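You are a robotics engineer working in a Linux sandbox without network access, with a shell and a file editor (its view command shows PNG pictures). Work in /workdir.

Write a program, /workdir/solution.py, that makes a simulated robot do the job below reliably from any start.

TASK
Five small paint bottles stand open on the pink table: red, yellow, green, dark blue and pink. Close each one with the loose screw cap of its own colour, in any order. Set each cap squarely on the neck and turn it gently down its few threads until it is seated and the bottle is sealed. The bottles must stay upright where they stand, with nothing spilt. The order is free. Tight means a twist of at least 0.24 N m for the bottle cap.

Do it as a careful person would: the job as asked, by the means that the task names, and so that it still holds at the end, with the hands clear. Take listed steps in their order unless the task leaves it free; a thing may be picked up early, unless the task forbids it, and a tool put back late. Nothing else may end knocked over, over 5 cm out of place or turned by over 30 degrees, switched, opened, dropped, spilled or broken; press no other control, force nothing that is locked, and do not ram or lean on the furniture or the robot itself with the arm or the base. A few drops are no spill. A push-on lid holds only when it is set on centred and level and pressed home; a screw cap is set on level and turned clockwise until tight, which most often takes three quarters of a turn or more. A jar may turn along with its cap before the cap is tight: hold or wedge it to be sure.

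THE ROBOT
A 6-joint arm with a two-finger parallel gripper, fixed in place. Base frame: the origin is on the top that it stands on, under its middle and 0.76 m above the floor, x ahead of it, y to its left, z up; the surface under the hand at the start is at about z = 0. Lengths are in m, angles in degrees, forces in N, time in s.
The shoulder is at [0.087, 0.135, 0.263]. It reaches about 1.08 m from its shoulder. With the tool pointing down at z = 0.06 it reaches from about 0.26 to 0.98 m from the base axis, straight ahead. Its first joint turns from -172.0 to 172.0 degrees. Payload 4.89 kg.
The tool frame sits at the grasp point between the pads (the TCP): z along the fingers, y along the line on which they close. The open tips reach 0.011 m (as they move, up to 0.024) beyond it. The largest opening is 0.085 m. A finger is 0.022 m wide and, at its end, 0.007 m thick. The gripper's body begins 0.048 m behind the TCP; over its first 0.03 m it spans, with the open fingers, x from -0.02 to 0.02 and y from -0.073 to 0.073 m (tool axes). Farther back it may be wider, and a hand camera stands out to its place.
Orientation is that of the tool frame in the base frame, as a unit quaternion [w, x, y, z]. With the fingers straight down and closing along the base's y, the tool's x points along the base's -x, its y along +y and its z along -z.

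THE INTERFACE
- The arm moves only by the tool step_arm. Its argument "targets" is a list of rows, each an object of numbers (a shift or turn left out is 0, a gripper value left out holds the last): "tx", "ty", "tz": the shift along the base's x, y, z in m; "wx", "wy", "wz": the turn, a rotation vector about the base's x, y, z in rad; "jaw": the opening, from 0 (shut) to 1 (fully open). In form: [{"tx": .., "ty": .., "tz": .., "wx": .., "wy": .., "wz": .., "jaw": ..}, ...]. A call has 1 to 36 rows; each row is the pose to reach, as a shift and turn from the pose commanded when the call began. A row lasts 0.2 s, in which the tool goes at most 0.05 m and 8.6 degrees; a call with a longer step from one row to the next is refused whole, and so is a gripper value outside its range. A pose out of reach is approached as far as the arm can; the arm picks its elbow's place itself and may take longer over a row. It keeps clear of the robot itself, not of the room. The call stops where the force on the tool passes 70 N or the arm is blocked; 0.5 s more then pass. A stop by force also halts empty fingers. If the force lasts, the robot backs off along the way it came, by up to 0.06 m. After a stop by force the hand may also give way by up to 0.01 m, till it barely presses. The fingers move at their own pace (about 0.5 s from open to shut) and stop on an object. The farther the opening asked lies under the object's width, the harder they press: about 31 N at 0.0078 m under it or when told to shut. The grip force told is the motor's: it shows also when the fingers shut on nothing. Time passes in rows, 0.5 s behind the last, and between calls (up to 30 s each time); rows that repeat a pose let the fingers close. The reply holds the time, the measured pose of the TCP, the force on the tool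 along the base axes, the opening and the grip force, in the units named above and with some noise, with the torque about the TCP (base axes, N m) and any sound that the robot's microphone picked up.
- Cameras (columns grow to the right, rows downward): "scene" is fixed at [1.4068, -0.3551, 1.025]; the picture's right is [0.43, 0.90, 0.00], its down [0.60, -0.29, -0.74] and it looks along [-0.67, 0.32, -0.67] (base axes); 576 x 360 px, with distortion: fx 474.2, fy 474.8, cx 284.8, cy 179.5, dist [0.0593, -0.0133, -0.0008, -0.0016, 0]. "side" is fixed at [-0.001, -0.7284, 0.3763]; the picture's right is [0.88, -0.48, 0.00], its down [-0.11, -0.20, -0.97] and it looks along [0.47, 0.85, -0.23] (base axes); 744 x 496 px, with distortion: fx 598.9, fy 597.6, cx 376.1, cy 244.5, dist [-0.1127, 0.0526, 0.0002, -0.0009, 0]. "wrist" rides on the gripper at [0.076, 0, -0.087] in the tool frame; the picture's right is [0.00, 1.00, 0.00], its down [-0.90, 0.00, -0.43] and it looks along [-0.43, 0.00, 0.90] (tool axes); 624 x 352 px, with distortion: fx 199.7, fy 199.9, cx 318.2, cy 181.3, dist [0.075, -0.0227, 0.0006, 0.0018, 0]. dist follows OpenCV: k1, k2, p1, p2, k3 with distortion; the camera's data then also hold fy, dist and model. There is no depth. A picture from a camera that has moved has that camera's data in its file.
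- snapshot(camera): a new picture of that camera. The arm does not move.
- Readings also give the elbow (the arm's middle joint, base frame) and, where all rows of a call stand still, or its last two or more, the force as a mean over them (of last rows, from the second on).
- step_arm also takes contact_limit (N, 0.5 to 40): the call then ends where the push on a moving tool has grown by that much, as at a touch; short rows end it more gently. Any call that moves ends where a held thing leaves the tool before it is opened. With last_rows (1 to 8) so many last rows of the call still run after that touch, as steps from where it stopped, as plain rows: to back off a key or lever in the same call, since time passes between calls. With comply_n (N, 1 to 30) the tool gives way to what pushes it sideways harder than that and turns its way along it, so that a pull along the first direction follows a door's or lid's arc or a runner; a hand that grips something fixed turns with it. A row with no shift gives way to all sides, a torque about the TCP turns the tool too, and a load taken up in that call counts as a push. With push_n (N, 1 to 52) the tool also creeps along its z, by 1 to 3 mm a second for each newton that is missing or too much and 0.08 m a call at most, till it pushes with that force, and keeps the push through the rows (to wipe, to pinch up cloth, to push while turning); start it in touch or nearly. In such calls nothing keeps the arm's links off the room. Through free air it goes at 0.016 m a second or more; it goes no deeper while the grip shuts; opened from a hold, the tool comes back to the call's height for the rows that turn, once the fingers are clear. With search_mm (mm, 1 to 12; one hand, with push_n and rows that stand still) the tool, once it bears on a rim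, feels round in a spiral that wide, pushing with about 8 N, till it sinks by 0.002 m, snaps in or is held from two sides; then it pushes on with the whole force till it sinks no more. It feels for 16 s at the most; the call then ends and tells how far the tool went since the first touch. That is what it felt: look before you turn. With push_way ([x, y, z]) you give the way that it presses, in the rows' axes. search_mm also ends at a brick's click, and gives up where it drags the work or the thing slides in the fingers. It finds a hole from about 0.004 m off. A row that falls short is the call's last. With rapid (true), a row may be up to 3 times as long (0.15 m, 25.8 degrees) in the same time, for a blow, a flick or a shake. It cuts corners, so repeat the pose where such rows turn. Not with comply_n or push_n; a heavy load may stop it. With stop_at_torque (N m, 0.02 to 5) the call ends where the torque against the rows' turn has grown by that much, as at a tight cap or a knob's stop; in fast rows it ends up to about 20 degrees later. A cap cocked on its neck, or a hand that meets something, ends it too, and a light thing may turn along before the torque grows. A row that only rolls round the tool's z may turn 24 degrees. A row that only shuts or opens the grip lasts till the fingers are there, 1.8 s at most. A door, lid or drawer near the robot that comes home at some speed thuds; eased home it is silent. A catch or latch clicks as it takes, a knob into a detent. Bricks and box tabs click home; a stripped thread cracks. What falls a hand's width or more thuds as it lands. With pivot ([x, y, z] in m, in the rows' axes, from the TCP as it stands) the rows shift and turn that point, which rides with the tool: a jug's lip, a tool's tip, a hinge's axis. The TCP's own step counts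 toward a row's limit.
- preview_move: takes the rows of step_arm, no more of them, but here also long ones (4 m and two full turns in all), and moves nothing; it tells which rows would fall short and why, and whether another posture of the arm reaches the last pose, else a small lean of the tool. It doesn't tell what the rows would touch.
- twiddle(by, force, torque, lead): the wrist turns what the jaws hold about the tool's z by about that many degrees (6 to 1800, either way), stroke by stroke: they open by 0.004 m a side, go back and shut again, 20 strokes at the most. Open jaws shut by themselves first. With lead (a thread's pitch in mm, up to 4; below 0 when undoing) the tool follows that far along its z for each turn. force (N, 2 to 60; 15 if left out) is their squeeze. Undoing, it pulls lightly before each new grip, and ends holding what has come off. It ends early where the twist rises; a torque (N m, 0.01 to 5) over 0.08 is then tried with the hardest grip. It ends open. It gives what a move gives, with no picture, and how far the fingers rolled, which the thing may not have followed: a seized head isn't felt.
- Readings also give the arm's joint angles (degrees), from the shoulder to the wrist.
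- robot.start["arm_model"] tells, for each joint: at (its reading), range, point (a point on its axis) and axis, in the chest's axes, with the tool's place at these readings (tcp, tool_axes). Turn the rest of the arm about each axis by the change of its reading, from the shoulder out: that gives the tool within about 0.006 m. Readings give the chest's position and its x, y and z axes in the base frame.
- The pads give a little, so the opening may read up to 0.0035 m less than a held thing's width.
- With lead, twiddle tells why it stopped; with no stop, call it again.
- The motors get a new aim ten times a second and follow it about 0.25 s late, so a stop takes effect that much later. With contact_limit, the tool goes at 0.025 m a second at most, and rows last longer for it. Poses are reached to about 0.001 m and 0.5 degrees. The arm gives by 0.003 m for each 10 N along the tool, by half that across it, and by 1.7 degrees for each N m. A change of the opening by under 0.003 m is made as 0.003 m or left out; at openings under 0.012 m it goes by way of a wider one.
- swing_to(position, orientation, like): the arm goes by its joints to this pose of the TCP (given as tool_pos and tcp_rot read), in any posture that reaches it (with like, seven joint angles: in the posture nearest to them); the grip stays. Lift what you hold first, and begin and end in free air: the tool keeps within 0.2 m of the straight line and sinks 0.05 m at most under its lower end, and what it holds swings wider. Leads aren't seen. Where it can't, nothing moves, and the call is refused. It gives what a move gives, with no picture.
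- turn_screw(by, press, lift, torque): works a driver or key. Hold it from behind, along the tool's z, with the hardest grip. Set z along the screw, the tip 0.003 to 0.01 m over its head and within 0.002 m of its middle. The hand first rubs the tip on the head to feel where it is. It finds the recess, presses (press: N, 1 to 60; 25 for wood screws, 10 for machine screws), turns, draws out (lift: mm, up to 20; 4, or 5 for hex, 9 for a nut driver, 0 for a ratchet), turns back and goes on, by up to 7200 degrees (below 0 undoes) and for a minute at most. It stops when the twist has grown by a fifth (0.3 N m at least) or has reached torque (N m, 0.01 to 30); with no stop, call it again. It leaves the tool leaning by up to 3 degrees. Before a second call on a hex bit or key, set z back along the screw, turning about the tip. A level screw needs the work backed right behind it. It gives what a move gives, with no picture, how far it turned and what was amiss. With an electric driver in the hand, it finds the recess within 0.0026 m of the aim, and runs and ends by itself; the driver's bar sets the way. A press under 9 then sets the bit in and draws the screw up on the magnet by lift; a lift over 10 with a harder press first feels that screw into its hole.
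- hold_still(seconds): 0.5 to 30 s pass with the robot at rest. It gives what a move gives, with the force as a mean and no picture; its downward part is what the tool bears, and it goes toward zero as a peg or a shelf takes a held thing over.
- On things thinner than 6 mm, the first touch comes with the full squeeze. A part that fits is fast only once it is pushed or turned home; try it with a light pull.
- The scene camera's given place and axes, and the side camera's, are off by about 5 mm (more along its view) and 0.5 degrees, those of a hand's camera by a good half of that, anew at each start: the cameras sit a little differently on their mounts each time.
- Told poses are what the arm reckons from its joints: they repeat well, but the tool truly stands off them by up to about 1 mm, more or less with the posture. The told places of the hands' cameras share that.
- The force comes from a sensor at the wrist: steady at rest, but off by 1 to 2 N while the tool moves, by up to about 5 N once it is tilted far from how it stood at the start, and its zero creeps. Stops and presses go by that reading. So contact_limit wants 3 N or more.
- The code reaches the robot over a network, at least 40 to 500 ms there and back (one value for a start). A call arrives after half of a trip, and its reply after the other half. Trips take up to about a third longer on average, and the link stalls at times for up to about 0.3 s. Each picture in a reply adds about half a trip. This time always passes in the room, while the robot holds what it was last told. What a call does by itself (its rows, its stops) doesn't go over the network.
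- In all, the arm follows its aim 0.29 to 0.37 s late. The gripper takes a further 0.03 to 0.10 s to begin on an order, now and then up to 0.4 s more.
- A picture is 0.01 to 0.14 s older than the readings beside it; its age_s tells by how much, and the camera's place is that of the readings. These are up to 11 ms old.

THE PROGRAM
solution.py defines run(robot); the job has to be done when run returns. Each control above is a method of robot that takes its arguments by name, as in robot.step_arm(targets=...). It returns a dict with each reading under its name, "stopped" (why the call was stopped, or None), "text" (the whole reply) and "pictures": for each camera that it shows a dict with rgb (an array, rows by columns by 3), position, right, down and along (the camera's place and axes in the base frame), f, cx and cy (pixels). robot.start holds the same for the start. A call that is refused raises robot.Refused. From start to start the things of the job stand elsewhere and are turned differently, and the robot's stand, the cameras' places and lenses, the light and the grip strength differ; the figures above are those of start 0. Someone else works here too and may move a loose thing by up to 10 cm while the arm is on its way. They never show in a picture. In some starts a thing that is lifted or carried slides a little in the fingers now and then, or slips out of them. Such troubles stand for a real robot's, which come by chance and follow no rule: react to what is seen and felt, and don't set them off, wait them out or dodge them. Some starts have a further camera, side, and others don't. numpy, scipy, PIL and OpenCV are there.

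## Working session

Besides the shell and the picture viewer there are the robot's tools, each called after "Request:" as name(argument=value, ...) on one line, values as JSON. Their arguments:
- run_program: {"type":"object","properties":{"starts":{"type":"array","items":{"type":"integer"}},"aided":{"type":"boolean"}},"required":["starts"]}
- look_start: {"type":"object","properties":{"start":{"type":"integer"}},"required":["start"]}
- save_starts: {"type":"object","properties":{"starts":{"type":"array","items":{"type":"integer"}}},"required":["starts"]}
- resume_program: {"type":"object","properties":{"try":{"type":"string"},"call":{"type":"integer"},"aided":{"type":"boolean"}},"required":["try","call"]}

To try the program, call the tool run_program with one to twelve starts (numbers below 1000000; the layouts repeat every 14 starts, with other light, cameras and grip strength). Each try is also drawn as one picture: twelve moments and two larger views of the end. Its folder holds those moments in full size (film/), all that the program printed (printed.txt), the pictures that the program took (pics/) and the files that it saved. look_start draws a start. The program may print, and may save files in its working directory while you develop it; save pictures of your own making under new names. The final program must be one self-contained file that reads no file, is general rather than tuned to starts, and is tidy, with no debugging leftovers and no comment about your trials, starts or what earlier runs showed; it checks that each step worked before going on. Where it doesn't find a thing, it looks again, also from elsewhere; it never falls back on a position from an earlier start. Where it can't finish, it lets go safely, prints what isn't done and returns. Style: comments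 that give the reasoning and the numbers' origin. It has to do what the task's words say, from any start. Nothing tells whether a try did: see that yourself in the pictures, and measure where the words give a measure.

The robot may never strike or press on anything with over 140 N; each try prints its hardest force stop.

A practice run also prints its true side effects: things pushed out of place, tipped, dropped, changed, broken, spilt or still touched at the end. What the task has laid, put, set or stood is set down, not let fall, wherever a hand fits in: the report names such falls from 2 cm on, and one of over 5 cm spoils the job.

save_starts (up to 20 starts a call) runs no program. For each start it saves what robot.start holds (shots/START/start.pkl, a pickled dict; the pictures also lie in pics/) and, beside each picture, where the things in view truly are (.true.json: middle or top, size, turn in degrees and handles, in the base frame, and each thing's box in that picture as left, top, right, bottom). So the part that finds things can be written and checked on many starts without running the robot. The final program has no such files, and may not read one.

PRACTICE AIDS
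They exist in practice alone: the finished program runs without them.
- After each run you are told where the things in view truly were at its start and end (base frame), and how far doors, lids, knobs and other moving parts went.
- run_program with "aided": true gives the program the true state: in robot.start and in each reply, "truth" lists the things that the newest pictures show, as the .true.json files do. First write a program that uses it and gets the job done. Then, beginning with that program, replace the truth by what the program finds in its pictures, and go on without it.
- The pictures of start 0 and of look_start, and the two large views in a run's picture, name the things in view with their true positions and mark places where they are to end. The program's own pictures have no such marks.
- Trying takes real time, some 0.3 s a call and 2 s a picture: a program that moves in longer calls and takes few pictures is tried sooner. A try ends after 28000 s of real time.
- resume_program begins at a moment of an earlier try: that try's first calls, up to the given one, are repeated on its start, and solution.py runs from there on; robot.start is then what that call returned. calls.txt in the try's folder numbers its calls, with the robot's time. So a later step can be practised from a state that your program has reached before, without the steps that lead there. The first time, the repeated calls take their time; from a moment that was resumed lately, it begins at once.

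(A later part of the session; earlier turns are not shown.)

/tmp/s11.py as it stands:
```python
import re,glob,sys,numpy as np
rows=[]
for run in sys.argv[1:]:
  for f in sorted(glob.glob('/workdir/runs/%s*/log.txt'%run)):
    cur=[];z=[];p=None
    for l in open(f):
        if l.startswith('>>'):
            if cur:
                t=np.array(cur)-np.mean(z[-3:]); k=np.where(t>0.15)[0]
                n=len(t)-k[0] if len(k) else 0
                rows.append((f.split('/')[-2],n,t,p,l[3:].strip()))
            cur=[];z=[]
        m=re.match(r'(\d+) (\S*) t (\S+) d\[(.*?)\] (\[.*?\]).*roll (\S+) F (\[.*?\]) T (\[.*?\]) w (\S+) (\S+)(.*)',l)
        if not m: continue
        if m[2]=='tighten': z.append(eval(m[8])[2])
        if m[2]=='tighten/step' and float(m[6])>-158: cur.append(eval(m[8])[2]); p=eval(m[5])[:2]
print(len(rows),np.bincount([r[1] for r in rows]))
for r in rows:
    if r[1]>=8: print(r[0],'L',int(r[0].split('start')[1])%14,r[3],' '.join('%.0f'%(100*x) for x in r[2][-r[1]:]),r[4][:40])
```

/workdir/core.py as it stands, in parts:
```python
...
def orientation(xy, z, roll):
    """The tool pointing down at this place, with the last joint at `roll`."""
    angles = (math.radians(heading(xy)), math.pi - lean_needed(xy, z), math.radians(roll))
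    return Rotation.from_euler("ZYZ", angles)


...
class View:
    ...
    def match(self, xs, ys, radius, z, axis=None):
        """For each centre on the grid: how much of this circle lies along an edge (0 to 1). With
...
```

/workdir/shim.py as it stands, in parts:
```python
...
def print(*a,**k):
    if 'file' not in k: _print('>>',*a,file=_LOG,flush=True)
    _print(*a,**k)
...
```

Request:
run_program(starts=[92,94,98,99,100,101,102,103,104,105,106,107])

```text
start 92: the program ran to its end; ended at 1463 s after 771 calls; force stops 0; side effects: none; picture: runs/035_start92/film.png
truly, at the start (base frame, m): bottle of green watercolour middle [0.545, -0.219, 0.055], turned 104.0 degrees; bottle of red watercolour middle [0.482, -0.055, 0.055], turned -103.0 degrees; bottle of yellow watercolour middle [0.39, -0.113, 0.055], turned -177.0 degrees; bottle of dark blue watercolour middle [0.269, -0.431, 0.055], turned -147.0 degrees; bottle of pink watercolour middle [0.864, 0.291, 0.055], turned 58.0 degrees; scalloped card middle [0.37, 0.075, 0.001], turned 20.0 degrees; stacked paper cup middle [0.231, -0.005, 0.025], turned 169.0 degrees; stacked paper cup middle [0.23, -0.01, 0.026], turned -159.0 degrees; stacked paper cup middle [0.229, -0.016, 0.027], turned -5.0 degrees; stacked paper cup middle [0.228, -0.021, 0.027], turned -20.0 degrees; stacked paper cup middle [0.227, -0.027, 0.028], turned 154.0 degrees; stacked paper cup middle [0.226, -0.032, 0.029], turned 175.0 degrees; innermost cup of the lying stack middle [0.225, -0.037, 0.03], turned -13.0 degrees; bottle cap middle [0.587, -0.163, 0.008], turned 45.0 degrees; bottle cap middle [0.693, -0.057, 0.008], turned 45.0 degrees; cup of red water middle [0.173, 0.223,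 0.029], turned 45.0 degrees
truly, at the end (base frame, m): bottle of green watercolour middle [0.547, -0.22, 0.055], turned 91.0 degrees; bottle of red watercolour middle [0.484, -0.056, 0.055], turned -115.0 degrees; bottle of yellow watercolour middle [0.389, -0.114, 0.055], turned 173.0 degrees; bottle of dark blue watercolour middle [0.268, -0.43, 0.055], turned -153.0 degrees; bottle of pink watercolour middle [0.865, 0.292, 0.055], turned 48.0 degrees; bottle cap middle [0.865, 0.292, 0.106], turned 154.0 degrees; needle guard middle [0.811, 0.347, 0.003], turned 115.0 degrees; yellow-hub syringe plunger middle [0.706, 0.293, 0.007], slid to 0.0255 (shut 0.0, open 0.053); sponge middle [0.799, 0.417, 0.016]; green-hub syringe plunger middle [0.714, 0.242, 0.006], slid to -0.0 (shut 0.0, open 0.053); green-hub syringe middle [0.69, 0.221, 0.005], turned -49.0 degrees; yellow-hub syringe middle [0.668, 0.25, 0.005], turned -42.0 degrees; blank scalloped card middle [0.596, 0.316, 0.001], turned -155.0 degrees; bowl middle [0.707, 0.53, 0.026], turned 45.0 degrees; lab beaker middle [0.569, 0.463, 0.048], turned 75.0 degrees; spare paper cup middle [0.481, 0.375, 0.029], turned 65.0 degrees
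truly, parts that move: blue-hub syringe plunger slides from 0 (shut) to 53 (open) mm: 30.6 at the start, 30.6 to 30.6 on the way, 30.6 at the end; turntable plate turns from 0 (shut) to 360 (open) degrees: -0 at the start, -0 to -0 on the way, -0 at the end; green-hub syringe plunger slides from 0 (shut) to 53 (open) mm: -0 at the start, -0 to -0 on the way, -0 at the end; yellow-hub syringe plunger slides from 0 (shut) to 53 (open) mm: 25.5 at the start, 25.5 to 25.5 on the way, 25.5 at the end
Setback at the dark blue bottle: the cap slipped out.
The red bottle is closed, with a twist of 0.29 N m.
The yellow bottle is closed, with a twist of 0.28 N m.
The green bottle is closed, with a twist of 0.33 N m.
Setback at the pink bottle: the cap slipped out.
The dark blue bottle is closed, with a twist of 0.28 N m.
The pink bottle is closed, with a twist of 0.32 N m.

start 94: the program ran to its end; ended at 990 s after 510 calls; force stops 0; side effects: none; picture: runs/035_start94/film.png
truly, at the start (base frame, m): bottle of green watercolour middle [0.544, -0.124, 0.055], turned -168.0 degrees; bottle of red watercolour middle [0.462, -0.18, 0.055], turned -4.0 degrees; bottle of yellow watercolour middle [0.348, -0.247, 0.055], turned 169.0 degrees; bottle of dark blue watercolour middle [0.305, -0.416, 0.055], turned -103.0 degrees; bottle of pink watercolour middle [0.906, 0.134, 0.055], turned -39.0 degrees; scalloped card middle [0.37, 0.075, 0.001], turned 20.0 degrees; spare paper cup middle [0.481, 0.375, 0.029], turned 65.0 degrees; needle guard middle [0.641, 0.221, 0.005], turned -42.0 degrees; cup of dark blue water middle [0.303, 0.348, 0.029], turned 139.0 degrees; stacked paper cup middle [0.231, -0.005, 0.025], turned 169.0 degrees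; stacked paper cup middle [0.23, -0.01, 0.026], turned -159.0 degrees; stacked paper cup middle [0.229, -0.016, 0.027], turned -5.0 degrees; blank scalloped card middle [0.596, 0.317, 0.001], turned -155.0 degrees; stacked paper cup middle [0.228, -0.021, 0.027], turned -20.0 degrees; stacked paper cup middle [0.227, -0.027, 0.028], turned 154.0 degrees; cup of yellow water middle [0.23, 0.293, 0.029], turned 92.0 degrees
truly, at the end (base frame, m): bottle of green watercolour middle [0.546, -0.123, 0.055], turned 178.0 degrees; bottle of red watercolour middle [0.465, -0.181, 0.055], turned -23.0 degrees; bottle of yellow watercolour middle [0.349, -0.25, 0.055], turned 135.0 degrees; bottle of dark blue watercolour middle [0.306, -0.416, 0.055], turned -112.0 degrees; bottle of pink watercolour middle [0.905, 0.135, 0.055], turned -48.0 degrees; bottle cap middle [0.905, 0.135, 0.106], turned 133.0 degrees; green-hub syringe plunger middle [0.714, 0.242, 0.006], slid to -0.0 (shut 0.0, open 0.053); green-hub syringe middle [0.69, 0.221, 0.005], turned -49.0 degrees; yellow-hub syringe plunger middle [0.706, 0.293, 0.007], slid to 0.0255 (shut 0.0, open 0.053); yellow-hub syringe middle [0.668, 0.25, 0.005], turned -42.0 degrees; needle guard middle [0.641, 0.221, 0.005], turned -42.0 degrees; sponge middle [0.799, 0.417, 0.016]; blank scalloped card middle [0.596, 0.317, 0.001], turned -155.0 degrees; bottle cap middle [0.546, -0.123, 0.106], turned 105.0 degrees
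truly, parts that move: blue-hub syringe plunger slides from 0 (shut) to 53 (open) mm: 30.6 at the start, 30.6 to 30.6 on the way, 30.6 at the end; turntable plate turns from 0 (shut) to 360 (open) degrees: -0 at the start, -0 to -0 on the way, -0 at the end; green-hub syringe plunger slides from 0 (shut) to 53 (open) mm: -0 at the start, -0 to -0 on the way, -0 at the end; yellow-hub syringe plunger slides from 0 (shut) to 53 (open) mm: 25.5 at the start, 25.5 to 25.5 on the way, 25.5 at the end
The dark blue bottle is closed, with a twist of 0.35 N m.
The red bottle is closed, with a twist of 0.27 N m.
The yellow bottle is closed, with a twist of 0.28 N m.
The green bottle is closed, with a twist of 0.33 N m.
The pink bottle is closed, with a twist of 0.28 N m.

start 98: the program ran to its end; ended at 1401 s after 831 calls; force stops 0; side effects: none; picture: runs/035_start98/film.png
truly, at the start (base frame, m): bottle of green watercolour middle [0.665, -0.165, 0.055], turned -72.0 degrees; bottle of red watercolour middle [0.516, -0.028, 0.055], turned -11.0 degrees; bottle of yellow watercolour middle [0.619, -0.016, 0.055], turned 68.0 degrees; bottle of dark blue watercolour middle [0.317, -0.125, 0.055], turned -22.0 degrees; bottle of pink watercolour middle [0.868, 0.156, 0.055], turned -159.0 degrees; bottle cap middle [0.516, -0.233, 0.008], turned 45.0 degrees; bottle cap middle [0.41, -0.339, 0.008], turned 45.0 degrees; bottle cap middle [0.622, -0.127, 0.008], turned 45.0 degrees; blue-hub syringe middle [0.227, -0.199, 0.005], turned 149.0 degrees
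truly, at the end (base frame, m): bottle of green watercolour middle [0.664, -0.165, 0.055], turned -84.0 degrees; bottle of red watercolour middle [0.517, -0.03, 0.055], turned -23.0 degrees; bottle of yellow watercolour middle [0.621, -0.019, 0.055], turned 52.0 degrees; bottle of dark blue watercolour middle [0.317, -0.126, 0.055], turned -38.0 degrees; bottle of pink watercolour middle [0.873, 0.151, 0.055], turned 164.0 degrees; bottle cap middle [0.873, 0.151, 0.106], turned -168.0 degrees; green-hub syringe middle [0.725, 0.257, 0.005], turned -49.0 degrees; green-hub syringe plunger middle [0.749, 0.277, 0.006], slid to -0.0 (shut 0.0, open 0.053); needle guard middle [0.677, 0.257, 0.005], turned -42.0 degrees; yellow-hub syringe middle [0.703, 0.286, 0.005], turned -42.0 degrees; bottle cap middle [0.621, -0.019, 0.106], turned -61.0 degrees; yellow-hub syringe plunger middle [0.741, 0.328, 0.007], slid to 0.0255 (shut 0.0, open 0.053); needle guard middle [0.847, 0.382, 0.003], turned 115.0 degrees; blank scalloped card middle [0.632, 0.352, 0.001], turned -155.0 degrees; sponge middle [0.834, 0.453, 0.016]; bottle cap middle [0.517, -0.03, 0.106], turned 143.0 degrees
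truly, parts that move: blue-hub syringe plunger slides from 0 (shut) to 53 (open) mm: 30.6 at the start, 30.6 to 30.6 on the way, 30.6 at the end; turntable plate turns from 0 (shut) to 360 (open) degrees: -0 at the start, -0 to -0 on the way, -0 at the end; green-hub syringe plunger slides from 0 (shut) to 53 (open) mm: -0 at the start, -0 to -0 on the way, -0 at the end; yellow-hub syringe plunger slides from 0 (shut) to 53 (open) mm: 25.5 at the start, 25.5 to 25.5 on the way, 25.5 at the end
The dark blue bottle is closed, with a twist of 0.28 N m.
The red bottle is closed, with a twist of 0.35 N m.
The yellow bottle is closed, with a twist of 0.33 N m.
The green bottle is closed, with a twist of 0.27 N m.
The pink bottle is closed, with a twist of 0.27 N m.

start 99: the program ran to its end; ended at 1007 s after 618 calls; force stops 0; side effects: none; picture: runs/035_start99/film.png
truly, at the start (base frame, m): bottle of green watercolour middle [0.479, 0.008, 0.055], turned 85.0 degrees; bottle of red watercolour middle [0.325, -0.199, 0.055], turned -90.0 degrees; bottle of yellow watercolour middle [0.492, -0.089, 0.055], turned -126.0 degrees; bottle of dark blue watercolour middle [0.246, -0.355, 0.055], turned 153.0 degrees; bottle of pink watercolour middle [0.933, 0.18, 0.055], turned -160.0 degrees; bottle cap middle [0.481, -0.269, 0.008], turned 45.0 degrees; bottle cap middle [0.375, -0.375, 0.008], turned 45.0 degrees; bottle cap middle [0.587, -0.163, 0.008], turned 45.0 degrees; blue-hub syringe middle [0.191, -0.235, 0.005], turned 149.0 degrees; blue-hub syringe plunger middle [0.159, -0.288, 0.007], slid to 0.0306 (shut 0.0, open 0.053)
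truly, at the end (base frame, m): bottle of green watercolour middle [0.481, 0.01, 0.055], turned 74.0 degrees; bottle of red watercolour middle [0.325, -0.197, 0.055], turned -100.0 degrees; bottle of yellow watercolour middle [0.492, -0.089, 0.055], turned -136.0 degrees; bottle of dark blue watercolour middle [0.247, -0.353, 0.055], turned 144.0 degrees; bottle of pink watercolour middle [0.933, 0.182, 0.055], turned -174.0 degrees; bottle cap middle [0.933, 0.182, 0.106], turned 131.0 degrees; green-hub syringe plunger middle [0.714, 0.242, 0.006], slid to -0.0 (shut 0.0, open 0.053); needle guard middle [0.811, 0.347, 0.003], turned 115.0 degrees; green-hub syringe middle [0.69, 0.221, 0.005], turned -49.0 degrees; yellow-hub syringe plunger middle [0.706, 0.293, 0.007], slid to 0.0255 (shut 0.0, open 0.053); yellow-hub syringe middle [0.668, 0.25, 0.005], turned -42.0 degrees; sponge middle [0.799, 0.417, 0.016]; blank scalloped card middle [0.596, 0.317, 0.001], turned -155.0 degrees; bowl middle [0.707, 0.53, 0.026], turned 45.0 degrees
truly, parts that move: blue-hub syringe plunger slides from 0 (shut) to 53 (open) mm: 30.6 at the start, 30.6 to 30.6 on the way, 30.6 at the end; turntable plate turns from 0 (shut) to 360 (open) degrees: -0 at the start, -0 to -0 on the way, -0 at the end; green-hub syringe plunger slides from 0 (shut) to 53 (open) mm: -0 at the start, -0 to -0 on the way, -0 at the end; yellow-hub syringe plunger slides from 0 (shut) to 53 (open) mm: 25.5 at the start, 25.5 to 25.5 on the way, 25.5 at the end
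The dark blue bottle is closed, with a twist of 0.34 N m.
The red bottle is closed, with a twist of 0.27 N m.
The yellow bottle is closed, with a twist of 0.37 N m.
The green bottle is closed, with a twist of 0.33 N m.
The pink bottle is closed, with a twist of 0.29 N m.

start 100: the program ran to its end; ended at 1118 s after 572 calls; force stops 0; side effects: none; picture: runs/035_start100/film.png
truly, at the start (base frame, m): bottle of green watercolour middle [0.644, 0.193, 0.055], turned 102.0 degrees; bottle of red watercolour middle [0.472, -0.197, 0.055], turned -179.0 degrees; bottle of yellow watercolour middle [0.598, -0.304, 0.055], turned 113.0 degrees; bottle of dark blue watercolour middle [0.548, -0.155, 0.055], turned 158.0 degrees; bottle of pink watercolour middle [0.747, 0.007, 0.055], turned -161.0 degrees; scalloped card middle [0.44, 0.075, 0.001], turned 20.0 degrees; stacked paper cup middle [0.301, -0.01, 0.026], turned -159.0 degrees; stacked paper cup middle [0.302, -0.005, 0.025], turned 169.0 degrees; stacked paper cup middle [0.3, -0.016, 0.027], turned -5.0 degrees; stacked paper cup middle [0.299, -0.021, 0.027], turned -20.0 degrees; stacked paper cup middle [0.298, -0.027, 0.028], turned 154.0 degrees; stacked paper cup middle [0.297, -0.032, 0.029], turned 175.0 degrees; innermost cup of the lying stack middle [0.296, -0.037, 0.03], turned -13.0 degrees; bottle cap middle [0.658, -0.163, 0.008], turned 45.0 degrees; bottle cap middle [0.552, -0.269, 0.008], turned 45.0 degrees; bottle cap middle [0.764, -0.057, 0.008], turned 45.0 degrees
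truly, at the end (base frame, m): bottle of green watercolour middle [0.644, 0.193, 0.055], turned 88.0 degrees; bottle of red watercolour middle [0.472, -0.198, 0.055], turned 172.0 degrees; bottle of yellow watercolour middle [0.598, -0.302, 0.055], turned 96.0 degrees; bottle of dark blue watercolour middle [0.548, -0.156, 0.055], turned 151.0 degrees; bottle of pink watercolour middle [0.745, 0.007, 0.055], turned -171.0 degrees; bottle cap middle [0.745, 0.007, 0.106], turned 125.0 degrees; bottle cap middle [0.644, 0.193, 0.106], turned 179.0 degrees; bottle cap middle [0.548, -0.156, 0.106], turned 164.0 degrees; needle guard middle [0.712, 0.221, 0.005], turned -42.0 degrees; green-hub syringe middle [0.76, 0.221, 0.005], turned -49.0 degrees; green-hub syringe plunger middle [0.784, 0.242, 0.006], slid to -0.0 (shut 0.0, open 0.053); bottle cap middle [0.472, -0.198, 0.106], turned -112.0 degrees; yellow-hub syringe middle [0.738, 0.25, 0.005], turned -42.0 degrees; scalloped card middle [0.44, 0.075, 0.001], turned 20.0 degrees; yellow-hub syringe plunger middle [0.777, 0.293, 0.007], slid to 0.0255 (shut 0.0, open 0.053); blank scalloped card middle [0.667, 0.317, 0.001], turned -155.0 degrees
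truly, parts that move: blue-hub syringe plunger slides from 0 (shut) to 53 (open) mm: 30.6 at the start, 30.6 to 30.6 on the way, 30.6 at the end; turntable plate turns from 0 (shut) to 360 (open) degrees: -0 at the start, -0 to -0 on the way, -0 at the end; green-hub syringe plunger slides from 0 (shut) to 53 (open) mm: -0 at the start, -0 to -0 on the way, -0 at the end; yellow-hub syringe plunger slides from 0 (shut) to 53 (open) mm: 25.5 at the start, 25.5 to 25.5 on the way, 25.5 at the end
The dark blue bottle is closed, with a twist of 0.34 N m.
The red bottle is closed, with a twist of 0.27 N m.
The yellow bottle is closed, with a twist of 0.27 N m.
The green bottle is closed, with a twist of 0.34 N m.
The pink bottle is closed, with a twist of 0.28 N m.

start 101: the program ran to its end; ended at 948 s after 480 calls; force stops 0; side effects: none; picture: runs/035_start101/film.png
truly, at the start (base frame, m): bottle of green watercolour middle [0.606, -0.234, 0.055], turned 158.0 degrees; bottle of red watercolour middle [0.467, -0.127, 0.055], turned -57.0 degrees; bottle of yellow watercolour middle [0.534, -0.074, 0.055], turned 142.0 degrees; bottle of dark blue watercolour middle [0.211, -0.472, 0.055], turned 117.0 degrees; bottle of pink watercolour middle [0.666, 0.105, 0.055], turned 17.0 degrees; bottle cap middle [0.481, -0.269, 0.008], turned 45.0 degrees; bottle cap middle [0.375, -0.375, 0.008], turned 45.0 degrees; bottle cap middle [0.587, -0.163, 0.008], turned 45.0 degrees; blue-hub syringe middle [0.191, -0.235, 0.005], turned 149.0 degrees; bottle cap middle [0.693, -0.057, 0.008], turned 45.0 degrees; blue-hub syringe plunger middle [0.159, -0.288, 0.007], slid to 0.0306 (shut 0.0, open 0.053); innermost cup of the lying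 stack middle [0.225, -0.037, 0.03], turned -13.0 degrees; stacked paper cup middle [0.226, -0.032, 0.029], turned 175.0 degrees; stacked paper cup middle [0.227, -0.027, 0.028], turned 154.0 degrees; stacked paper cup middle [0.228, -0.021, 0.027], turned -20.0 degrees; stacked paper cup middle [0.229, -0.016, 0.027], turned -5.0 degrees
truly, at the end (base frame, m): bottle of green watercolour middle [0.607, -0.236, 0.055], turned 148.0 degrees; bottle of red watercolour middle [0.47, -0.127, 0.055], turned -76.0 degrees; bottle of yellow watercolour middle [0.535, -0.074, 0.055], turned 129.0 degrees; bottle of dark blue watercolour middle [0.212, -0.471, 0.055], turned 109.0 degrees; bottle of pink watercolour middle [0.667, 0.105, 0.055], turned 3.0 degrees; bottle cap middle [0.667, 0.105, 0.106], turned 126.0 degrees; bottle cap middle [0.535, -0.074, 0.106], turned 6.0 degrees; needle guard middle [0.641, 0.221, 0.005], turned -42.0 degrees; green-hub syringe middle [0.69, 0.221, 0.005], turned -49.0 degrees; yellow-hub syringe middle [0.668, 0.25, 0.005], turned -42.0 degrees; green-hub syringe plunger middle [0.714, 0.242, 0.006], slid to -0.0 (shut 0.0, open 0.053); bottle cap middle [0.47, -0.127, 0.106], turned 168.0 degrees; blank scalloped card middle [0.596, 0.317, 0.001], turned -155.0 degrees; yellow-hub syringe plunger middle [0.706, 0.293, 0.007], slid to 0.0255 (shut 0.0, open 0.053); scalloped card middle [0.37, 0.075, 0.001], turned 20.0 degrees; spare paper cup middle [0.481, 0.375, 0.029], turned 65.0 degrees
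truly, parts that move: blue-hub syringe plunger slides from 0 (shut) to 53 (open) mm: 30.6 at the start, 30.6 to 30.6 on the way, 30.6 at the end; turntable plate turns from 0 (shut) to 360 (open) degrees: -0 at the start, -0 to -0 on the way, -0 at the end; green-hub syringe plunger slides from 0 (shut) to 53 (open) mm: -0 at the start, -0 to -0 on the way, -0 at the end; yellow-hub syringe plunger slides from 0 (shut) to 53 (open) mm: 25.5 at the start, 25.5 to 25.5 on the way, 25.5 at the end
The dark blue bottle is closed, with a twist of 0.33 N m.
The red bottle is closed, with a twist of 0.35 N m.
The yellow bottle is closed, with a twist of 0.27 N m.
The green bottle is closed, with a twist of 0.33 N m.
The pink bottle is closed, with a twist of 0.32 N m.

start 102: the program ran to its end; ended at 770 s after 444 calls; force stops 0; side effects: none; picture: runs/035_start102/film.png
truly, at the start (base frame, m): bottle of green watercolour middle [0.551, -0.22, 0.055], turned 84.0 degrees; bottle of red watercolour middle [0.352, -0.14, 0.055], turned 85.0 degrees; bottle of yellow watercolour middle [0.529, -0.083, 0.055], turned -13.0 degrees; bottle of dark blue watercolour middle [0.132, -0.457, 0.055], turned -30.0 degrees; bottle of pink watercolour middle [0.641, 0.083, 0.055], turned -103.0 degrees; scalloped card middle [0.405, 0.04, 0.001], turned 20.0 degrees; stacked paper cup middle [0.266, -0.04, 0.025], turned 169.0 degrees; stacked paper cup middle [0.265, -0.046, 0.026], turned -159.0 degrees; stacked paper cup middle [0.264, -0.051, 0.027], turned -5.0 degrees; stacked paper cup middle [0.263, -0.057, 0.027], turned -20.0 degrees; stacked paper cup middle [0.262, -0.062, 0.028], turned 154.0 degrees; stacked paper cup middle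 [0.261, -0.067, 0.029], turned 175.0 degrees; innermost cup of the lying stack middle [0.26, -0.073, 0.03], turned -13.0 degrees; bottle cap middle [0.622, -0.198, 0.008], turned 45.0 degrees; bottle cap middle [0.728, -0.092, 0.008], turned 45.0 degrees; cup of red water middle [0.209, 0.187, 0.029], turned 45.0 degrees
truly, at the end (base frame, m): bottle of green watercolour middle [0.549, -0.217, 0.055], turned 66.0 degrees; bottle of red watercolour middle [0.351, -0.137, 0.055], turned 64.0 degrees; bottle of yellow watercolour middle [0.528, -0.084, 0.055], turned -30.0 degrees; bottle of dark blue watercolour middle [0.134, -0.454, 0.055], turned -44.0 degrees; bottle of pink watercolour middle [0.639, 0.086, 0.055], turned -124.0 degrees; bottle cap middle [0.639, 0.086, 0.106], turned 122.0 degrees; bottle cap middle [0.528, -0.084, 0.106], turned 54.0 degrees; needle guard middle [0.677, 0.186, 0.005], turned -42.0 degrees; blank scalloped card middle [0.632, 0.281, 0.001], turned -155.0 degrees; yellow-hub syringe middle [0.703, 0.215, 0.005], turned -42.0 degrees; green-hub syringe middle [0.725, 0.186, 0.005], turned -49.0 degrees; scalloped card middle [0.405, 0.04, 0.001], turned 20.0 degrees; green-hub syringe plunger middle [0.749, 0.207, 0.006], slid to -0.0 (shut 0.0, open 0.053); spare paper cup middle [0.516, 0.339, 0.029], turned 65.0 degrees; yellow-hub syringe plunger middle [0.741, 0.258, 0.007], slid to 0.0255 (shut 0.0, open 0.053); bottle cap middle [0.549, -0.217, 0.106], turned 98.0 degrees
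truly, parts that move: blue-hub syringe plunger slides from 0 (shut) to 53 (open) mm: 30.6 at the start, 30.6 to 30.6 on the way, 30.6 at the end; turntable plate turns from 0 (shut) to 360 (open) degrees: -0 at the start, -0 to -0 on the way, -0 at the end; green-hub syringe plunger slides from 0 (shut) to 53 (open) mm: -0 at the start, -0 to -0 on the way, -0 at the end; yellow-hub syringe plunger slides from 0 (shut) to 53 (open) mm: 25.5 at the start, 25.5 to 25.5 on the way, 25.5 at the end
The dark blue bottle is closed, with a twist of 0.28 N m.
The red bottle is closed, with a twist of 0.29 N m.
The yellow bottle is closed, with a twist of 0.29 N m.
The green bottle is closed, with a twist of 0.28 N m.
The pink bottle is closed, with a twist of 0.27 N m.

start 103: the program ran to its end; ended at 902 s after 530 calls; force stops 0; side effects: none; picture: runs/035_start103/film.png
truly, at the start (base frame, m): bottle of green watercolour middle [0.486, -0.038, 0.055], turned 168.0 degrees; bottle of red watercolour middle [0.269, -0.28, 0.055], turned -164.0 degrees; bottle of yellow watercolour middle [0.598, -0.051, 0.055], turned -21.0 degrees; bottle of dark blue watercolour middle [0.335, -0.092, 0.055], turned 149.0 degrees; bottle of pink watercolour middle [0.881, 0.116, 0.055], turned 159.0 degrees; bottle cap middle [0.587, -0.163, 0.008], turned 45.0 degrees; bottle cap middle [0.481, -0.269, 0.008], turned 45.0 degrees; scalloped card middle [0.37, 0.075, 0.001], turned 20.0 degrees; bottle cap middle [0.693, -0.057, 0.008], turned 45.0 degrees; innermost cup of the lying stack middle [0.225, -0.037, 0.03], turned -13.0 degrees; stacked paper cup middle [0.226, -0.032, 0.029], turned 175.0 degrees; stacked paper cup middle [0.227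, -0.027, 0.028], turned 154.0 degrees; stacked paper cup middle [0.228, -0.021, 0.027], turned -20.0 degrees; stacked paper cup middle [0.229, -0.016, 0.027], turned -5.0 degrees; stacked paper cup middle [0.23, -0.01, 0.026], turned -159.0 degrees; stacked paper cup middle [0.231, -0.005, 0.025], turned 169.0 degrees
truly, at the end (base frame, m): bottle of green watercolour middle [0.481, -0.034, 0.055], turned 145.0 degrees; bottle of red watercolour middle [0.267, -0.275, 0.055], turned 173.0 degrees; bottle of yellow watercolour middle [0.592, -0.047, 0.055], turned -56.0 degrees; bottle of dark blue watercolour middle [0.333, -0.088, 0.055], turned 127.0 degrees; bottle of pink watercolour middle [0.876, 0.118, 0.055], turned 137.0 degrees; bottle cap middle [0.876, 0.118, 0.106], turned -166.0 degrees; green-hub syringe plunger middle [0.714, 0.242, 0.006], slid to -0.0 (shut 0.0, open 0.053); green-hub syringe middle [0.69, 0.221, 0.005], turned -49.0 degrees; yellow-hub syringe middle [0.668, 0.25, 0.005], turned -42.0 degrees; yellow-hub syringe plunger middle [0.706, 0.293, 0.007], slid to 0.0255 (shut 0.0, open 0.053); bottle cap middle [0.592, -0.047, 0.106], turned 113.0 degrees; sponge middle [0.799, 0.417, 0.016]; blank scalloped card middle [0.596, 0.317, 0.001], turned -155.0 degrees; bottle cap middle [0.481, -0.034, 0.106], turned 106.0 degrees
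truly, parts that move: blue-hub syringe plunger slides from 0 (shut) to 53 (open) mm: 30.6 at the start, 30.6 to 30.6 on the way, 30.6 at the end; turntable plate turns from 0 (shut) to 360 (open) degrees: -0 at the start, -0 to -0 on the way, -0 at the end; green-hub syringe plunger slides from 0 (shut) to 53 (open) mm: -0 at the start, -0 to -0 on the way, -0 at the end; yellow-hub syringe plunger slides from 0 (shut) to 53 (open) mm: 25.5 at the start, 25.5 to 25.5 on the way, 25.5 at the end
The dark blue bottle is closed, with a twist of 0.28 N m.
The red bottle is closed, with a twist of 0.27 N m.
The yellow bottle is closed, with a twist of 0.28 N m.
The green bottle is closed, with a twist of 0.28 N m.
The pink bottle is closed, with a twist of 0.27 N m.

start 104: the program ran to its end; ended at 912 s after 512 calls; force stops 0; side effects: none; picture: runs/035_start104/film.png
truly, at the start (base frame, m): bottle of green watercolour middle [0.74, 0.004, 0.055], turned 128.0 degrees; bottle of red watercolour middle [0.462, -0.189, 0.055], turned -142.0 degrees; bottle of yellow watercolour middle [0.384, -0.144, 0.055], turned -118.0 degrees; bottle of dark blue watercolour middle [0.148, -0.354, 0.055], turned -73.0 degrees; bottle of pink watercolour middle [0.583, 0.057, 0.055], turned 110.0 degrees; bottle cap middle [0.375, -0.375, 0.008], turned 45.0 degrees; bottle cap middle [0.481, -0.269, 0.008], turned 45.0 degrees; blue-hub syringe middle [0.191, -0.235, 0.005], turned 149.0 degrees; blue-hub syringe plunger middle [0.159, -0.288, 0.007], slid to 0.0306 (shut 0.0, open 0.053); needle guard middle [0.094, -0.307, 0.003], turned 115.0 degrees; cocktail stick middle [0.121, -0.192, 0.001], turned 145.0 degrees
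truly, at the end (base frame, m): bottle of green watercolour middle [0.741, 0.003, 0.055], turned 110.0 degrees; bottle of red watercolour middle [0.463, -0.194, 0.055], turned 161.0 degrees; bottle of yellow watercolour middle [0.385, -0.147, 0.055], turned -144.0 degrees; bottle of dark blue watercolour middle [0.15, -0.356, 0.055], turned -94.0 degrees; bottle of pink watercolour middle [0.583, 0.058, 0.055], turned 100.0 degrees; bottle cap middle [0.583, 0.058, 0.106], turned 53.0 degrees; bottle cap middle [0.741, 0.003, 0.106], turned -149.0 degrees; scalloped card middle [0.37, 0.075, 0.001], turned 20.0 degrees; bottle cap middle [0.385, -0.147, 0.106], turned 153.0 degrees; needle guard middle [0.641, 0.221, 0.005], turned -42.0 degrees; bottle cap middle [0.463, -0.194, 0.106], turned 81.0 degrees; green-hub syringe middle [0.69, 0.221, 0.005], turned -49.0 degrees; yellow-hub syringe middle [0.668, 0.25, 0.005], turned -42.0 degrees; blank scalloped card middle [0.596, 0.317, 0.001], turned -155.0 degrees; green-hub syringe plunger middle [0.714, 0.242, 0.006], slid to -0.0 (shut 0.0, open 0.053); spare paper cup middle [0.481, 0.375, 0.029], turned 65.0 degrees
truly, parts that move: blue-hub syringe plunger slides from 0 (shut) to 53 (open) mm: 30.6 at the start, 30.6 to 30.6 on the way, 30.6 at the end; turntable plate turns from 0 (shut) to 360 (open) degrees: -0 at the start, -0 to -0 on the way, -0 at the end; green-hub syringe plunger slides from 0 (shut) to 53 (open) mm: -0 at the start, -0 to -0 on the way, -0 at the end; yellow-hub syringe plunger slides from 0 (shut) to 53 (open) mm: 25.5 at the start, 25.5 to 25.5 on the way, 25.5 at the end
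The dark blue bottle is closed, with a twist of 0.33 N m.
The red bottle is closed, with a twist of 0.36 N m.
The yellow bottle is closed, with a twist of 0.34 N m.
The green bottle is closed, with a twist of 0.28 N m.
The pink bottle is closed, with a twist of 0.35 N m.

start 105: the program ran to its end; ended at 857 s after 491 calls; force stops 0; side effects: none; picture: runs/035_start105/film.png
truly, at the start (base frame, m): bottle of green watercolour middle [0.602, 0.161, 0.055], turned 39.0 degrees; bottle of red watercolour middle [0.484, 0.009, 0.055], turned 91.0 degrees; bottle of yellow watercolour middle [0.654, 0.053, 0.055], turned -7.0 degrees; bottle of dark blue watercolour middle [0.197, -0.425, 0.055], turned -71.0 degrees; bottle of pink watercolour middle [0.646, -0.1, 0.055], turned -178.0 degrees; bottle cap middle [0.481, -0.269, 0.008], turned 45.0 degrees; bottle cap middle [0.375, -0.375, 0.008], turned 45.0 degrees; bottle cap middle [0.587, -0.163, 0.008], turned 45.0 degrees; blue-hub syringe middle [0.191, -0.235, 0.005], turned 149.0 degrees; blue-hub syringe plunger middle [0.159, -0.288, 0.007], slid to 0.0306 (shut 0.0, open 0.053); bottle cap middle [0.693, -0.057, 0.008], turned 45.0 degrees; innermost cup of the lying stack middle [0.225, -0.037, 0.03], turned -13.0 degrees; stacked paper cup middle [0.226, -0.032, 0.029], turned 175.0 degrees; stacked paper cup middle [0.227, -0.027, 0.028], turned 154.0 degrees; stacked paper cup middle [0.228, -0.021, 0.027], turned -20.0 degrees; stacked paper cup middle [0.229, -0.016, 0.027], turned -5.0 degrees
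truly, at the end (base frame, m): bottle of green watercolour middle [0.602, 0.162, 0.055], turned 23.0 degrees; bottle of red watercolour middle [0.482, 0.01, 0.055], turned 80.0 degrees; bottle of yellow watercolour middle [0.652, 0.053, 0.055], turned -17.0 degrees; bottle of dark blue watercolour middle [0.198, -0.424, 0.055], turned -84.0 degrees; bottle of pink watercolour middle [0.643, -0.099, 0.055], turned 168.0 degrees; bottle cap middle [0.643, -0.099, 0.106], turned 105.0 degrees; bottle cap middle [0.482, 0.01, 0.106], turned 155.0 degrees; bottle cap middle [0.652, 0.053, 0.106], turned -147.0 degrees; bottle cap middle [0.602, 0.162, 0.106], turned 54.0 degrees; scalloped card middle [0.37, 0.075, 0.001], turned 20.0 degrees; needle guard middle [0.641, 0.221, 0.005], turned -42.0 degrees; green-hub syringe middle [0.69, 0.221, 0.005], turned -49.0 degrees; green-hub syringe plunger middle [0.714, 0.242, 0.006], slid to -0.0 (shut 0.0, open 0.053); yellow-hub syringe middle [0.668, 0.25, 0.005], turned -42.0 degrees; stacked paper cup middle [0.228, -0.021, 0.027], turned -20.0 degrees; stacked paper cup middle [0.227, -0.027, 0.028], turned 154.0 degrees
truly, parts that move: blue-hub syringe plunger slides from 0 (shut) to 53 (open) mm: 30.6 at the start, 30.6 to 30.6 on the way, 30.6 at the end; turntable plate turns from 0 (shut) to 360 (open) degrees: -0 at the start, -0 to -0 on the way, -0 at the end; green-hub syringe plunger slides from 0 (shut) to 53 (open) mm: -0 at the start, -0 to -0 on the way, -0 at the end; yellow-hub syringe plunger slides from 0 (shut) to 53 (open) mm: 25.5 at the start, 25.5 to 25.5 on the way, 25.5 at the end
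The dark blue bottle is closed, with a twist of 0.33 N m.
The red bottle is closed, with a twist of 0.34 N m.
The yellow bottle is closed, with a twist of 0.34 N m.
The green bottle is closed, with a twist of 0.28 N m.
The pink bottle is closed, with a twist of 0.27 N m.

start 106: the program ran to its end; ended at 925 s after 452 calls; force stops 0; side effects: none; picture: runs/035_start106/film.png
truly, at the start (base frame, m): bottle of green watercolour middle [0.545, -0.218, 0.055], turned 104.0 degrees; bottle of red watercolour middle [0.482, -0.055, 0.055], turned -103.0 degrees; bottle of yellow watercolour middle [0.39, -0.112, 0.055], turned -177.0 degrees; bottle of dark blue watercolour middle [0.269, -0.431, 0.055], turned -147.0 degrees; bottle of pink watercolour middle [0.864, 0.291, 0.055], turned 58.0 degrees; bottle cap middle [0.375, -0.375, 0.008], turned 45.0 degrees; bottle cap middle [0.481, -0.269, 0.008], turned 45.0 degrees; blue-hub syringe plunger middle [0.159, -0.288, 0.007], slid to 0.0306 (shut 0.0, open 0.053); blue-hub syringe middle [0.191, -0.235, 0.005], turned 149.0 degrees
truly, at the end (base frame, m): bottle of green watercolour middle [0.546, -0.219, 0.055], turned 93.0 degrees; bottle of red watercolour middle [0.481, -0.053, 0.055], turned -114.0 degrees; bottle of yellow watercolour middle [0.391, -0.112, 0.055], turned 172.0 degrees; bottle of dark blue watercolour middle [0.27, -0.431, 0.055], turned -154.0 degrees; bottle of pink watercolour middle [0.864, 0.293, 0.055], turned 51.0 degrees; bottle cap middle [0.864, 0.293, 0.106], turned 146.0 degrees; needle guard middle [0.811, 0.347, 0.003], turned 115.0 degrees; yellow-hub syringe plunger middle [0.706, 0.293, 0.007], slid to 0.0255 (shut 0.0, open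 0.053); sponge middle [0.799, 0.417, 0.016]; green-hub syringe plunger middle [0.714, 0.242, 0.006], slid to -0.0 (shut 0.0, open 0.053); green-hub syringe middle [0.69, 0.221, 0.005], turned -49.0 degrees; yellow-hub syringe middle [0.668, 0.25, 0.005], turned -42.0 degrees; needle guard middle [0.641, 0.221, 0.005], turned -42.0 degrees; blank scalloped card middle [0.596, 0.317, 0.001], turned -155.0 degrees; bowl middle [0.707, 0.53, 0.026], turned 45.0 degrees; lab beaker middle [0.569, 0.463, 0.048], turned 75.0 degrees
truly, parts that move: blue-hub syringe plunger slides from 0 (shut) to 53 (open) mm: 30.6 at the start, 30.6 to 30.6 on the way, 30.6 at the end; turntable plate turns from 0 (shut) to 360 (open) degrees: -0 at the start, -0 to -0 on the way, -0 at the end; green-hub syringe plunger slides from 0 (shut) to 53 (open) mm: -0 at the start, -0 to -0 on the way, -0 at the end; yellow-hub syringe plunger slides from 0 (shut) to 53 (open) mm: 25.5 at the start, 25.5 to 25.5 on the way, 25.5 at the end
The dark blue bottle is closed, with a twist of 0.32 N m.
The red bottle is closed, with a twist of 0.28 N m.
The yellow bottle is closed, with a twist of 0.29 N m.
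The green bottle is closed, with a twist of 0.32 N m.
The pink bottle is closed, with a twist of 0.28 N m.

start 107: the program ran to its end; ended at 846 s after 496 calls; force stops 0; side effects: none; picture: runs/035_start107/film.png
truly, at the start (base frame, m): bottle of green watercolour middle [0.754, -0.02, 0.055], turned -143.0 degrees; bottle of red watercolour middle [0.266, -0.361, 0.055], turned -121.0 degrees; bottle of yellow watercolour middle [0.463, -0.151, 0.055], turned -180.0 degrees; bottle of dark blue watercolour middle [0.211, -0.493, 0.055], turned 51.0 degrees; bottle of pink watercolour middle [0.609, 0.063, 0.055], turned 109.0 degrees; bottle cap middle [0.375, -0.375, 0.008], turned 45.0 degrees; bottle cap middle [0.481, -0.269, 0.008], turned 45.0 degrees; blue-hub syringe middle [0.191, -0.235, 0.005], turned 149.0 degrees; blue-hub syringe plunger middle [0.159, -0.288, 0.007], slid to 0.0306 (shut 0.0, open 0.053); bottle cap middle [0.587, -0.163, 0.008], turned 45.0 degrees; needle guard middle [0.094, -0.307, 0.003], turned 115.0 degrees; cocktail stick middle [0.121, -0.192, 0.001], turned 145.0 degrees; cocktail stick middle [0.096, -0.177, 0.001], turned 152.0 degrees; innermost cup of the lying stack middle [0.225, -0.037, 0.03], turned -13.0 degrees; stacked paper cup middle [0.226, -0.032, 0.029], turned 175.0 degrees; stacked paper cup middle [0.227, -0.027, 0.028], turned 154.0 degrees
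truly, at the end (base frame, m): bottle of green watercolour middle [0.753, -0.018, 0.055], turned -155.0 degrees; bottle of red watercolour middle [0.268, -0.36, 0.055], turned -146.0 degrees; bottle of yellow watercolour middle [0.464, -0.152, 0.055], turned 166.0 degrees; bottle of dark blue watercolour middle [0.211, -0.495, 0.055], turned 12.0 degrees; bottle of pink watercolour middle [0.612, 0.065, 0.055], turned 88.0 degrees; bottle cap middle [0.612, 0.065, 0.106], turned 22.0 degrees; bottle cap middle [0.753, -0.018, 0.106], turned -127.0 degrees; bottle cap middle [0.464, -0.152, 0.106], turned 114.0 degrees; needle guard middle [0.641, 0.221, 0.005], turned -42.0 degrees; scalloped card middle [0.37, 0.075, 0.001], turned 20.0 degrees; green-hub syringe middle [0.69, 0.221, 0.005], turned -49.0 degrees; yellow-hub syringe middle [0.668, 0.25, 0.005], turned -42.0 degrees; green-hub syringe plunger middle [0.714, 0.242, 0.006], slid to -0.0 (shut 0.0, open 0.053); blank scalloped card middle [0.596, 0.317, 0.001], turned -155.0 degrees; yellow-hub syringe plunger middle [0.706, 0.293, 0.007], slid to 0.0255 (shut 0.0, open 0.053); spare paper cup middle [0.481, 0.375, 0.029], turned 65.0 degrees
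truly, parts that move: blue-hub syringe plunger slides from 0 (shut) to 53 (open) mm: 30.6 at the start, 30.6 to 30.6 on the way, 30.6 at the end; turntable plate turns from 0 (shut) to 360 (open) degrees: -0 at the start, -0 to -0 on the way, -0 at the end; green-hub syringe plunger slides from 0 (shut) to 53 (open) mm: -0 at the start, -0 to -0 on the way, -0 at the end; yellow-hub syringe plunger slides from 0 (shut) to 53 (open) mm: 25.5 at the start, 25.5 to 25.5 on the way, 25.5 at the end
The dark blue bottle is closed, with a twist of 0.28 N m.
The red bottle is closed, with a twist of 0.28 N m.
The yellow bottle is closed, with a twist of 0.33 N m.
The green bottle is closed, with a twist of 0.34 N m.
The pink bottle is closed, with a twist of 0.28 N m.
```

```bash
cd /workdir && python3 summ.py 035 | cut -c1-300; python3 /tmp/s11.py 034 035 | awk 'NR==1 || NF>27' | cut -c1-160
```

```text
== 035_start100
   plain: x2 x10 x29 x6 x2 calls 572 1117.7 | aside max 5.7 min 0.57 top min 0.51
== 035_start101
   plain: x5 x2 x3 x8 x1 calls 480 948.1 | aside max 6.7 min 0.58 top min 0.44
== 035_start102
   plain: x1 x1 x3 x1 x1 calls 444 769.9 | aside max 7.4 min 0.58 top min 0.53
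== 035_start103
   plain: x4 x4 x9 x7 x5 calls 530 901.5 | aside max 6.5 min 0.54 top min 0.53
== 035_start104
   plain: x4 x2 x2 x4 x7 calls 512 911.6 | aside max 5.2 min 0.56 top min 0.48
== 035_start105
   plain: x17 x2 x3 x5 x1 calls 491 856.5 | aside max 6.8 min 0.57 top min 0.37
== 035_start106
   plain: x1 x5 x4 x2 x1 calls 452 925.3 | aside max 5.8 min 0.63 top min 0.57
== 035_start107
   plain: x10 x3 x2 x3 x1 calls 496 845.6 | aside max 6.8 min 0.58 top min 0.50
== 035_start92
   SURVEY22 #109 grip18N {#110 pick_cap/rise stopped in row 6: the held thing left the tool; the commanded pose is now the measured one} => Setback at the dark blue bottle: the cap slipped out.
   #429 grip17N {#430 pick_cap/rise stopped in row 5: the held thing left the tool; the commanded pose is now the measured one} => Setback at the pink bottle: the cap slipped out.
   SURVEY21 SURVEY20 #588 grip18N rim135.0 x18 123.2 r123.2 r122.4 r121.5 r120.7 r120.9 #666 top138.2 12 18 23 28 31 33 31 53N z137.8 => OK
   plain: x8 x5 x17 x3 calls 771 1463.3 | aside max 2.6 min 0.59 top min 0.53
== 035_start94
   plain: x8 x1 x6 x6 x3 calls 510 989.7 | aside max 4.2 min 0.57 top min 0.53
== 035_start98
   plain: x3 x29 x44 x17 x41 calls 831 1401.3 | aside max 5.8 min 0.54 top min 0.56
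== 035_start99
   plain: x5 x9 x44 x9 x2 calls 618 1007.3 | aside max 6.8 min 0.58 top min 0.40
119 [ 0  0  0  0  2 13 23 41 27  5  6  1  0  1]
```

```bash
cd /workdir && cat > /tmp/s12.py <<'EOF'
import re,glob,sys,numpy as np
sys.path.insert(0,'/workdir')
from core import *
for run in sys.argv[1:]:
  for f in sorted(glob.glob('/workdir/runs/%s*/log.txt'%run)):
    T=[];res=[];big=False
    for l in open(f):
        m=re.match(r'(\d+) (\S*) t (\S+) d\[(.*?)\] (\[.*?\]).*roll (\S+)',l)
        if not m: continue
        if m[2]=='set_on/descend': T.append(eval(m[5]))
        elif T and not m[2].startswith('set_on'):
            T=np.array(T); R=orientation(T[0],0.14,-160).as_matrix()[:2,:2]
            c=T[0,:2]+R@[0.005,0]; d=1e3*R.T@(T[-1,:2]-c); n=(len(T)+1)//2-1
            res.append('x%d(%.1f,%.1f)z%.1f'%(n,*d,1e3*T[0,2])); big|=n>=24; T=[]
    if big: print(f.split('/')[-2],*res)
EOF
python3 /tmp/s12.py 024 033 034 035; grep -A1 "calibrate SNAP" runs/035_start98/log.txt | grep -v "^--" | cut -c1-100
```

```text
024_start68 x6(0.6,0.9)z135.2 x32(3.7,2.5)z135.2 x15(2.0,2.4)z133.5 x3(-0.5,1.7)z135.3 x5(0.1,2.4)z134.7
033_start86 x3(-0.2,-1.2)z133.6 x24(2.2,-1.7)z128.6 x2(0.2,-0.4)z134.6 x24(3.2,-1.3)z134.9 x2(0.7,-0.2)z135.5
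034_start92 x72(1.1,-2.3)z135.2 x61(2.1,-0.2)z133.6 x3(-0.3,-0.9)z134.8 x3(0.6,-1.2)z134.5 x1(0.1,0.0)z134.7
034_start93 x1(-0.4,0.1)z134.5 x4(0.3,-1.5)z134.8 x2(-1.2,-0.1)z134.9 x38(2.5,-0.9)z135.4 x1(-0.5,0.5)z135.3
035_start100 x2(0.3,-0.6)z135.0 x10(1.1,-1.7)z133.3 x29(-2.8,-1.4)z135.4 x6(1.0,-1.4)z133.5 x2(-0.2,0.5)z134.8
035_start98 x3(-0.6,-0.7)z135.0 x29(1.5,-2.0)z135.4 x44(3.5,-2.0)z136.4 x17(-0.8,-2.0)z134.9 x41(2.7,-1.9)z135.5
035_start99 x5(1.5,-0.4)z135.0 x9(1.7,0.4)z135.2 x44(-0.0,2.2)z135.3 x9(0.5,1.2)z135.8 x2(0.2,0.9)z134.7
53 calibrate SNAP 25
   below bottle dark blue [ 0.3154 -0.1266] 0.71
56 calibrate SNAP 26
   below bottle dark blue [ 0.3171 -0.1246] 0.70
64 upright_cap/calibrate SNAP 29
   below cap dark blue [ 0.4085 -0.3414] 0.88
67 upright_cap/calibrate SNAP 30
   below cap dark blue [ 0.4104 -0.3383] 0.88
```

```bash
cd /workdir && cat > /tmp/s13.py <<'EOF'
import re,glob,sys,numpy as np
rows=[]
for run in sys.argv[1:]:
  for f in sorted(glob.glob('/workdir/runs/%s*/log.txt'%run)):
    cur=[];z=[];b=[];F=[];rd=[]
    for l in open(f):
        if l.startswith('>>'):
            if cur and 'twist' in l: rows.append(dict(d=f.split('/')[-2],t=np.array(cur)-np.mean(z[-3:]),z=np.array(z[-3:]),b=np.array(b)-np.mean(z[-3:]),F=F,rd=np.array(rd)-np.mean(z[-3:])))
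            cur=[];z=[];b=[];F=[];rd=[]
        m=re.match(r'(\d+) (\S*) t (\S+) d\[(.*?)\] (\[.*?\]).*roll (\S+) F (\[.*?\]) T (\[.*?\]) w (\S+) (\S+)(.*)',l)
        if not m: continue
        if m[2]=='run_down': rd.append(eval(m[8])[2])
        if m[2]=='tighten': z.append(eval(m[8])[2])
        if m[2]=='tighten/step':
            if float(m[6])>-158: cur.append(eval(m[8])[2]); F.append(eval(m[7])[2])
            else: b.append(eval(m[8])[2])
print(len(rows),'zero sd',np.sqrt(np.mean([r['z'].var(ddof=1) for r in rows])).round(3),'loaded, not turning',np.mean([r['b'][-2:].mean() for r in rows]).round(3))
print('run_down',np.mean([r['rd'] for r in rows if len(r['rd'])==5],axis=0).round(3))
n=min(len(r['t']) for r in rows); print('steps',np.bincount([len(r['t']) for r in rows]))
print('mean by step',[round(np.mean([r['t'][i] for r in rows if len(r['t'])>i]),3) for i in range(14)])
e=np.array([np.polyval(np.polyfit(np.arange(7),r['t'][-7:],1),6) for r in rows]); print('fit end',np.percentile(e,[0,1,5,25,50,75,100]).round(3))
res=[np.diff(r['t'][:4]) for r in rows]; print('noise',(np.std(res)/np.sqrt(2)).round(3))
for r in sorted(rows,key=lambda r:-len(r['t']))[:6]: print(r['d'],' '.join('%.0f'%(100*x) for x in r['t']),'F',r['F'][-3:])
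EOF
python3 /tmp/s13.py 033 034 035
```

```text
179 zero sd 0.005 loaded, not turning -0.003
run_down [-0.003  0.024  0.024  0.024 -0.005]
steps [ 0  0  0  0  0  0  0  0  0  1 12  7 11 28 55 31 13 10  4  3  2  1  0  0
  0  1]
mean by step [np.float64(0.036), np.float64(0.037), np.float64(0.035), np.float64(0.039), np.float64(0.067), np.float64(0.105), np.float64(0.144), np.float64(0.18), np.float64(0.215), np.float64(0.244), np.float64(0.252), np.float64(0.267), np.float64(0.291), np.float64(0.3)]
fit end [0.286 0.291 0.297 0.32  0.333 0.345 0.383]
noise 0.01
035_start104 3 4 4 3 3 4 4 5 2 4 4 3 4 3 7 11 14 18 21 20 26 21 26 35 37 F [54.8, 58.8, 58.5]
035_start103 2 4 3 4 6 11 13 15 18 20 24 18 27 23 20 18 25 29 29 29 27 F [63.7, 63.4, 66.6]
033_start86 3 3 3 2 4 8 10 14 17 16 17 19 18 21 21 24 25 33 29 34 F [62.7, 62.4, 63.9]
035_start98 5 4 4 3 5 3 5 3 7 12 15 19 22 20 24 26 24 24 25 37 F [56.8, 57.0, 58.8]
033_start81 3 4 3 3 4 3 10 14 15 21 21 20 26 22 29 23 29 33 35 F [57.4, 57.9, 62.2]
033_start88 3 1 2 2 4 6 12 15 15 20 21 26 23 19 29 25 32 26 34 F [56.1, 56.0, 64.5]
```

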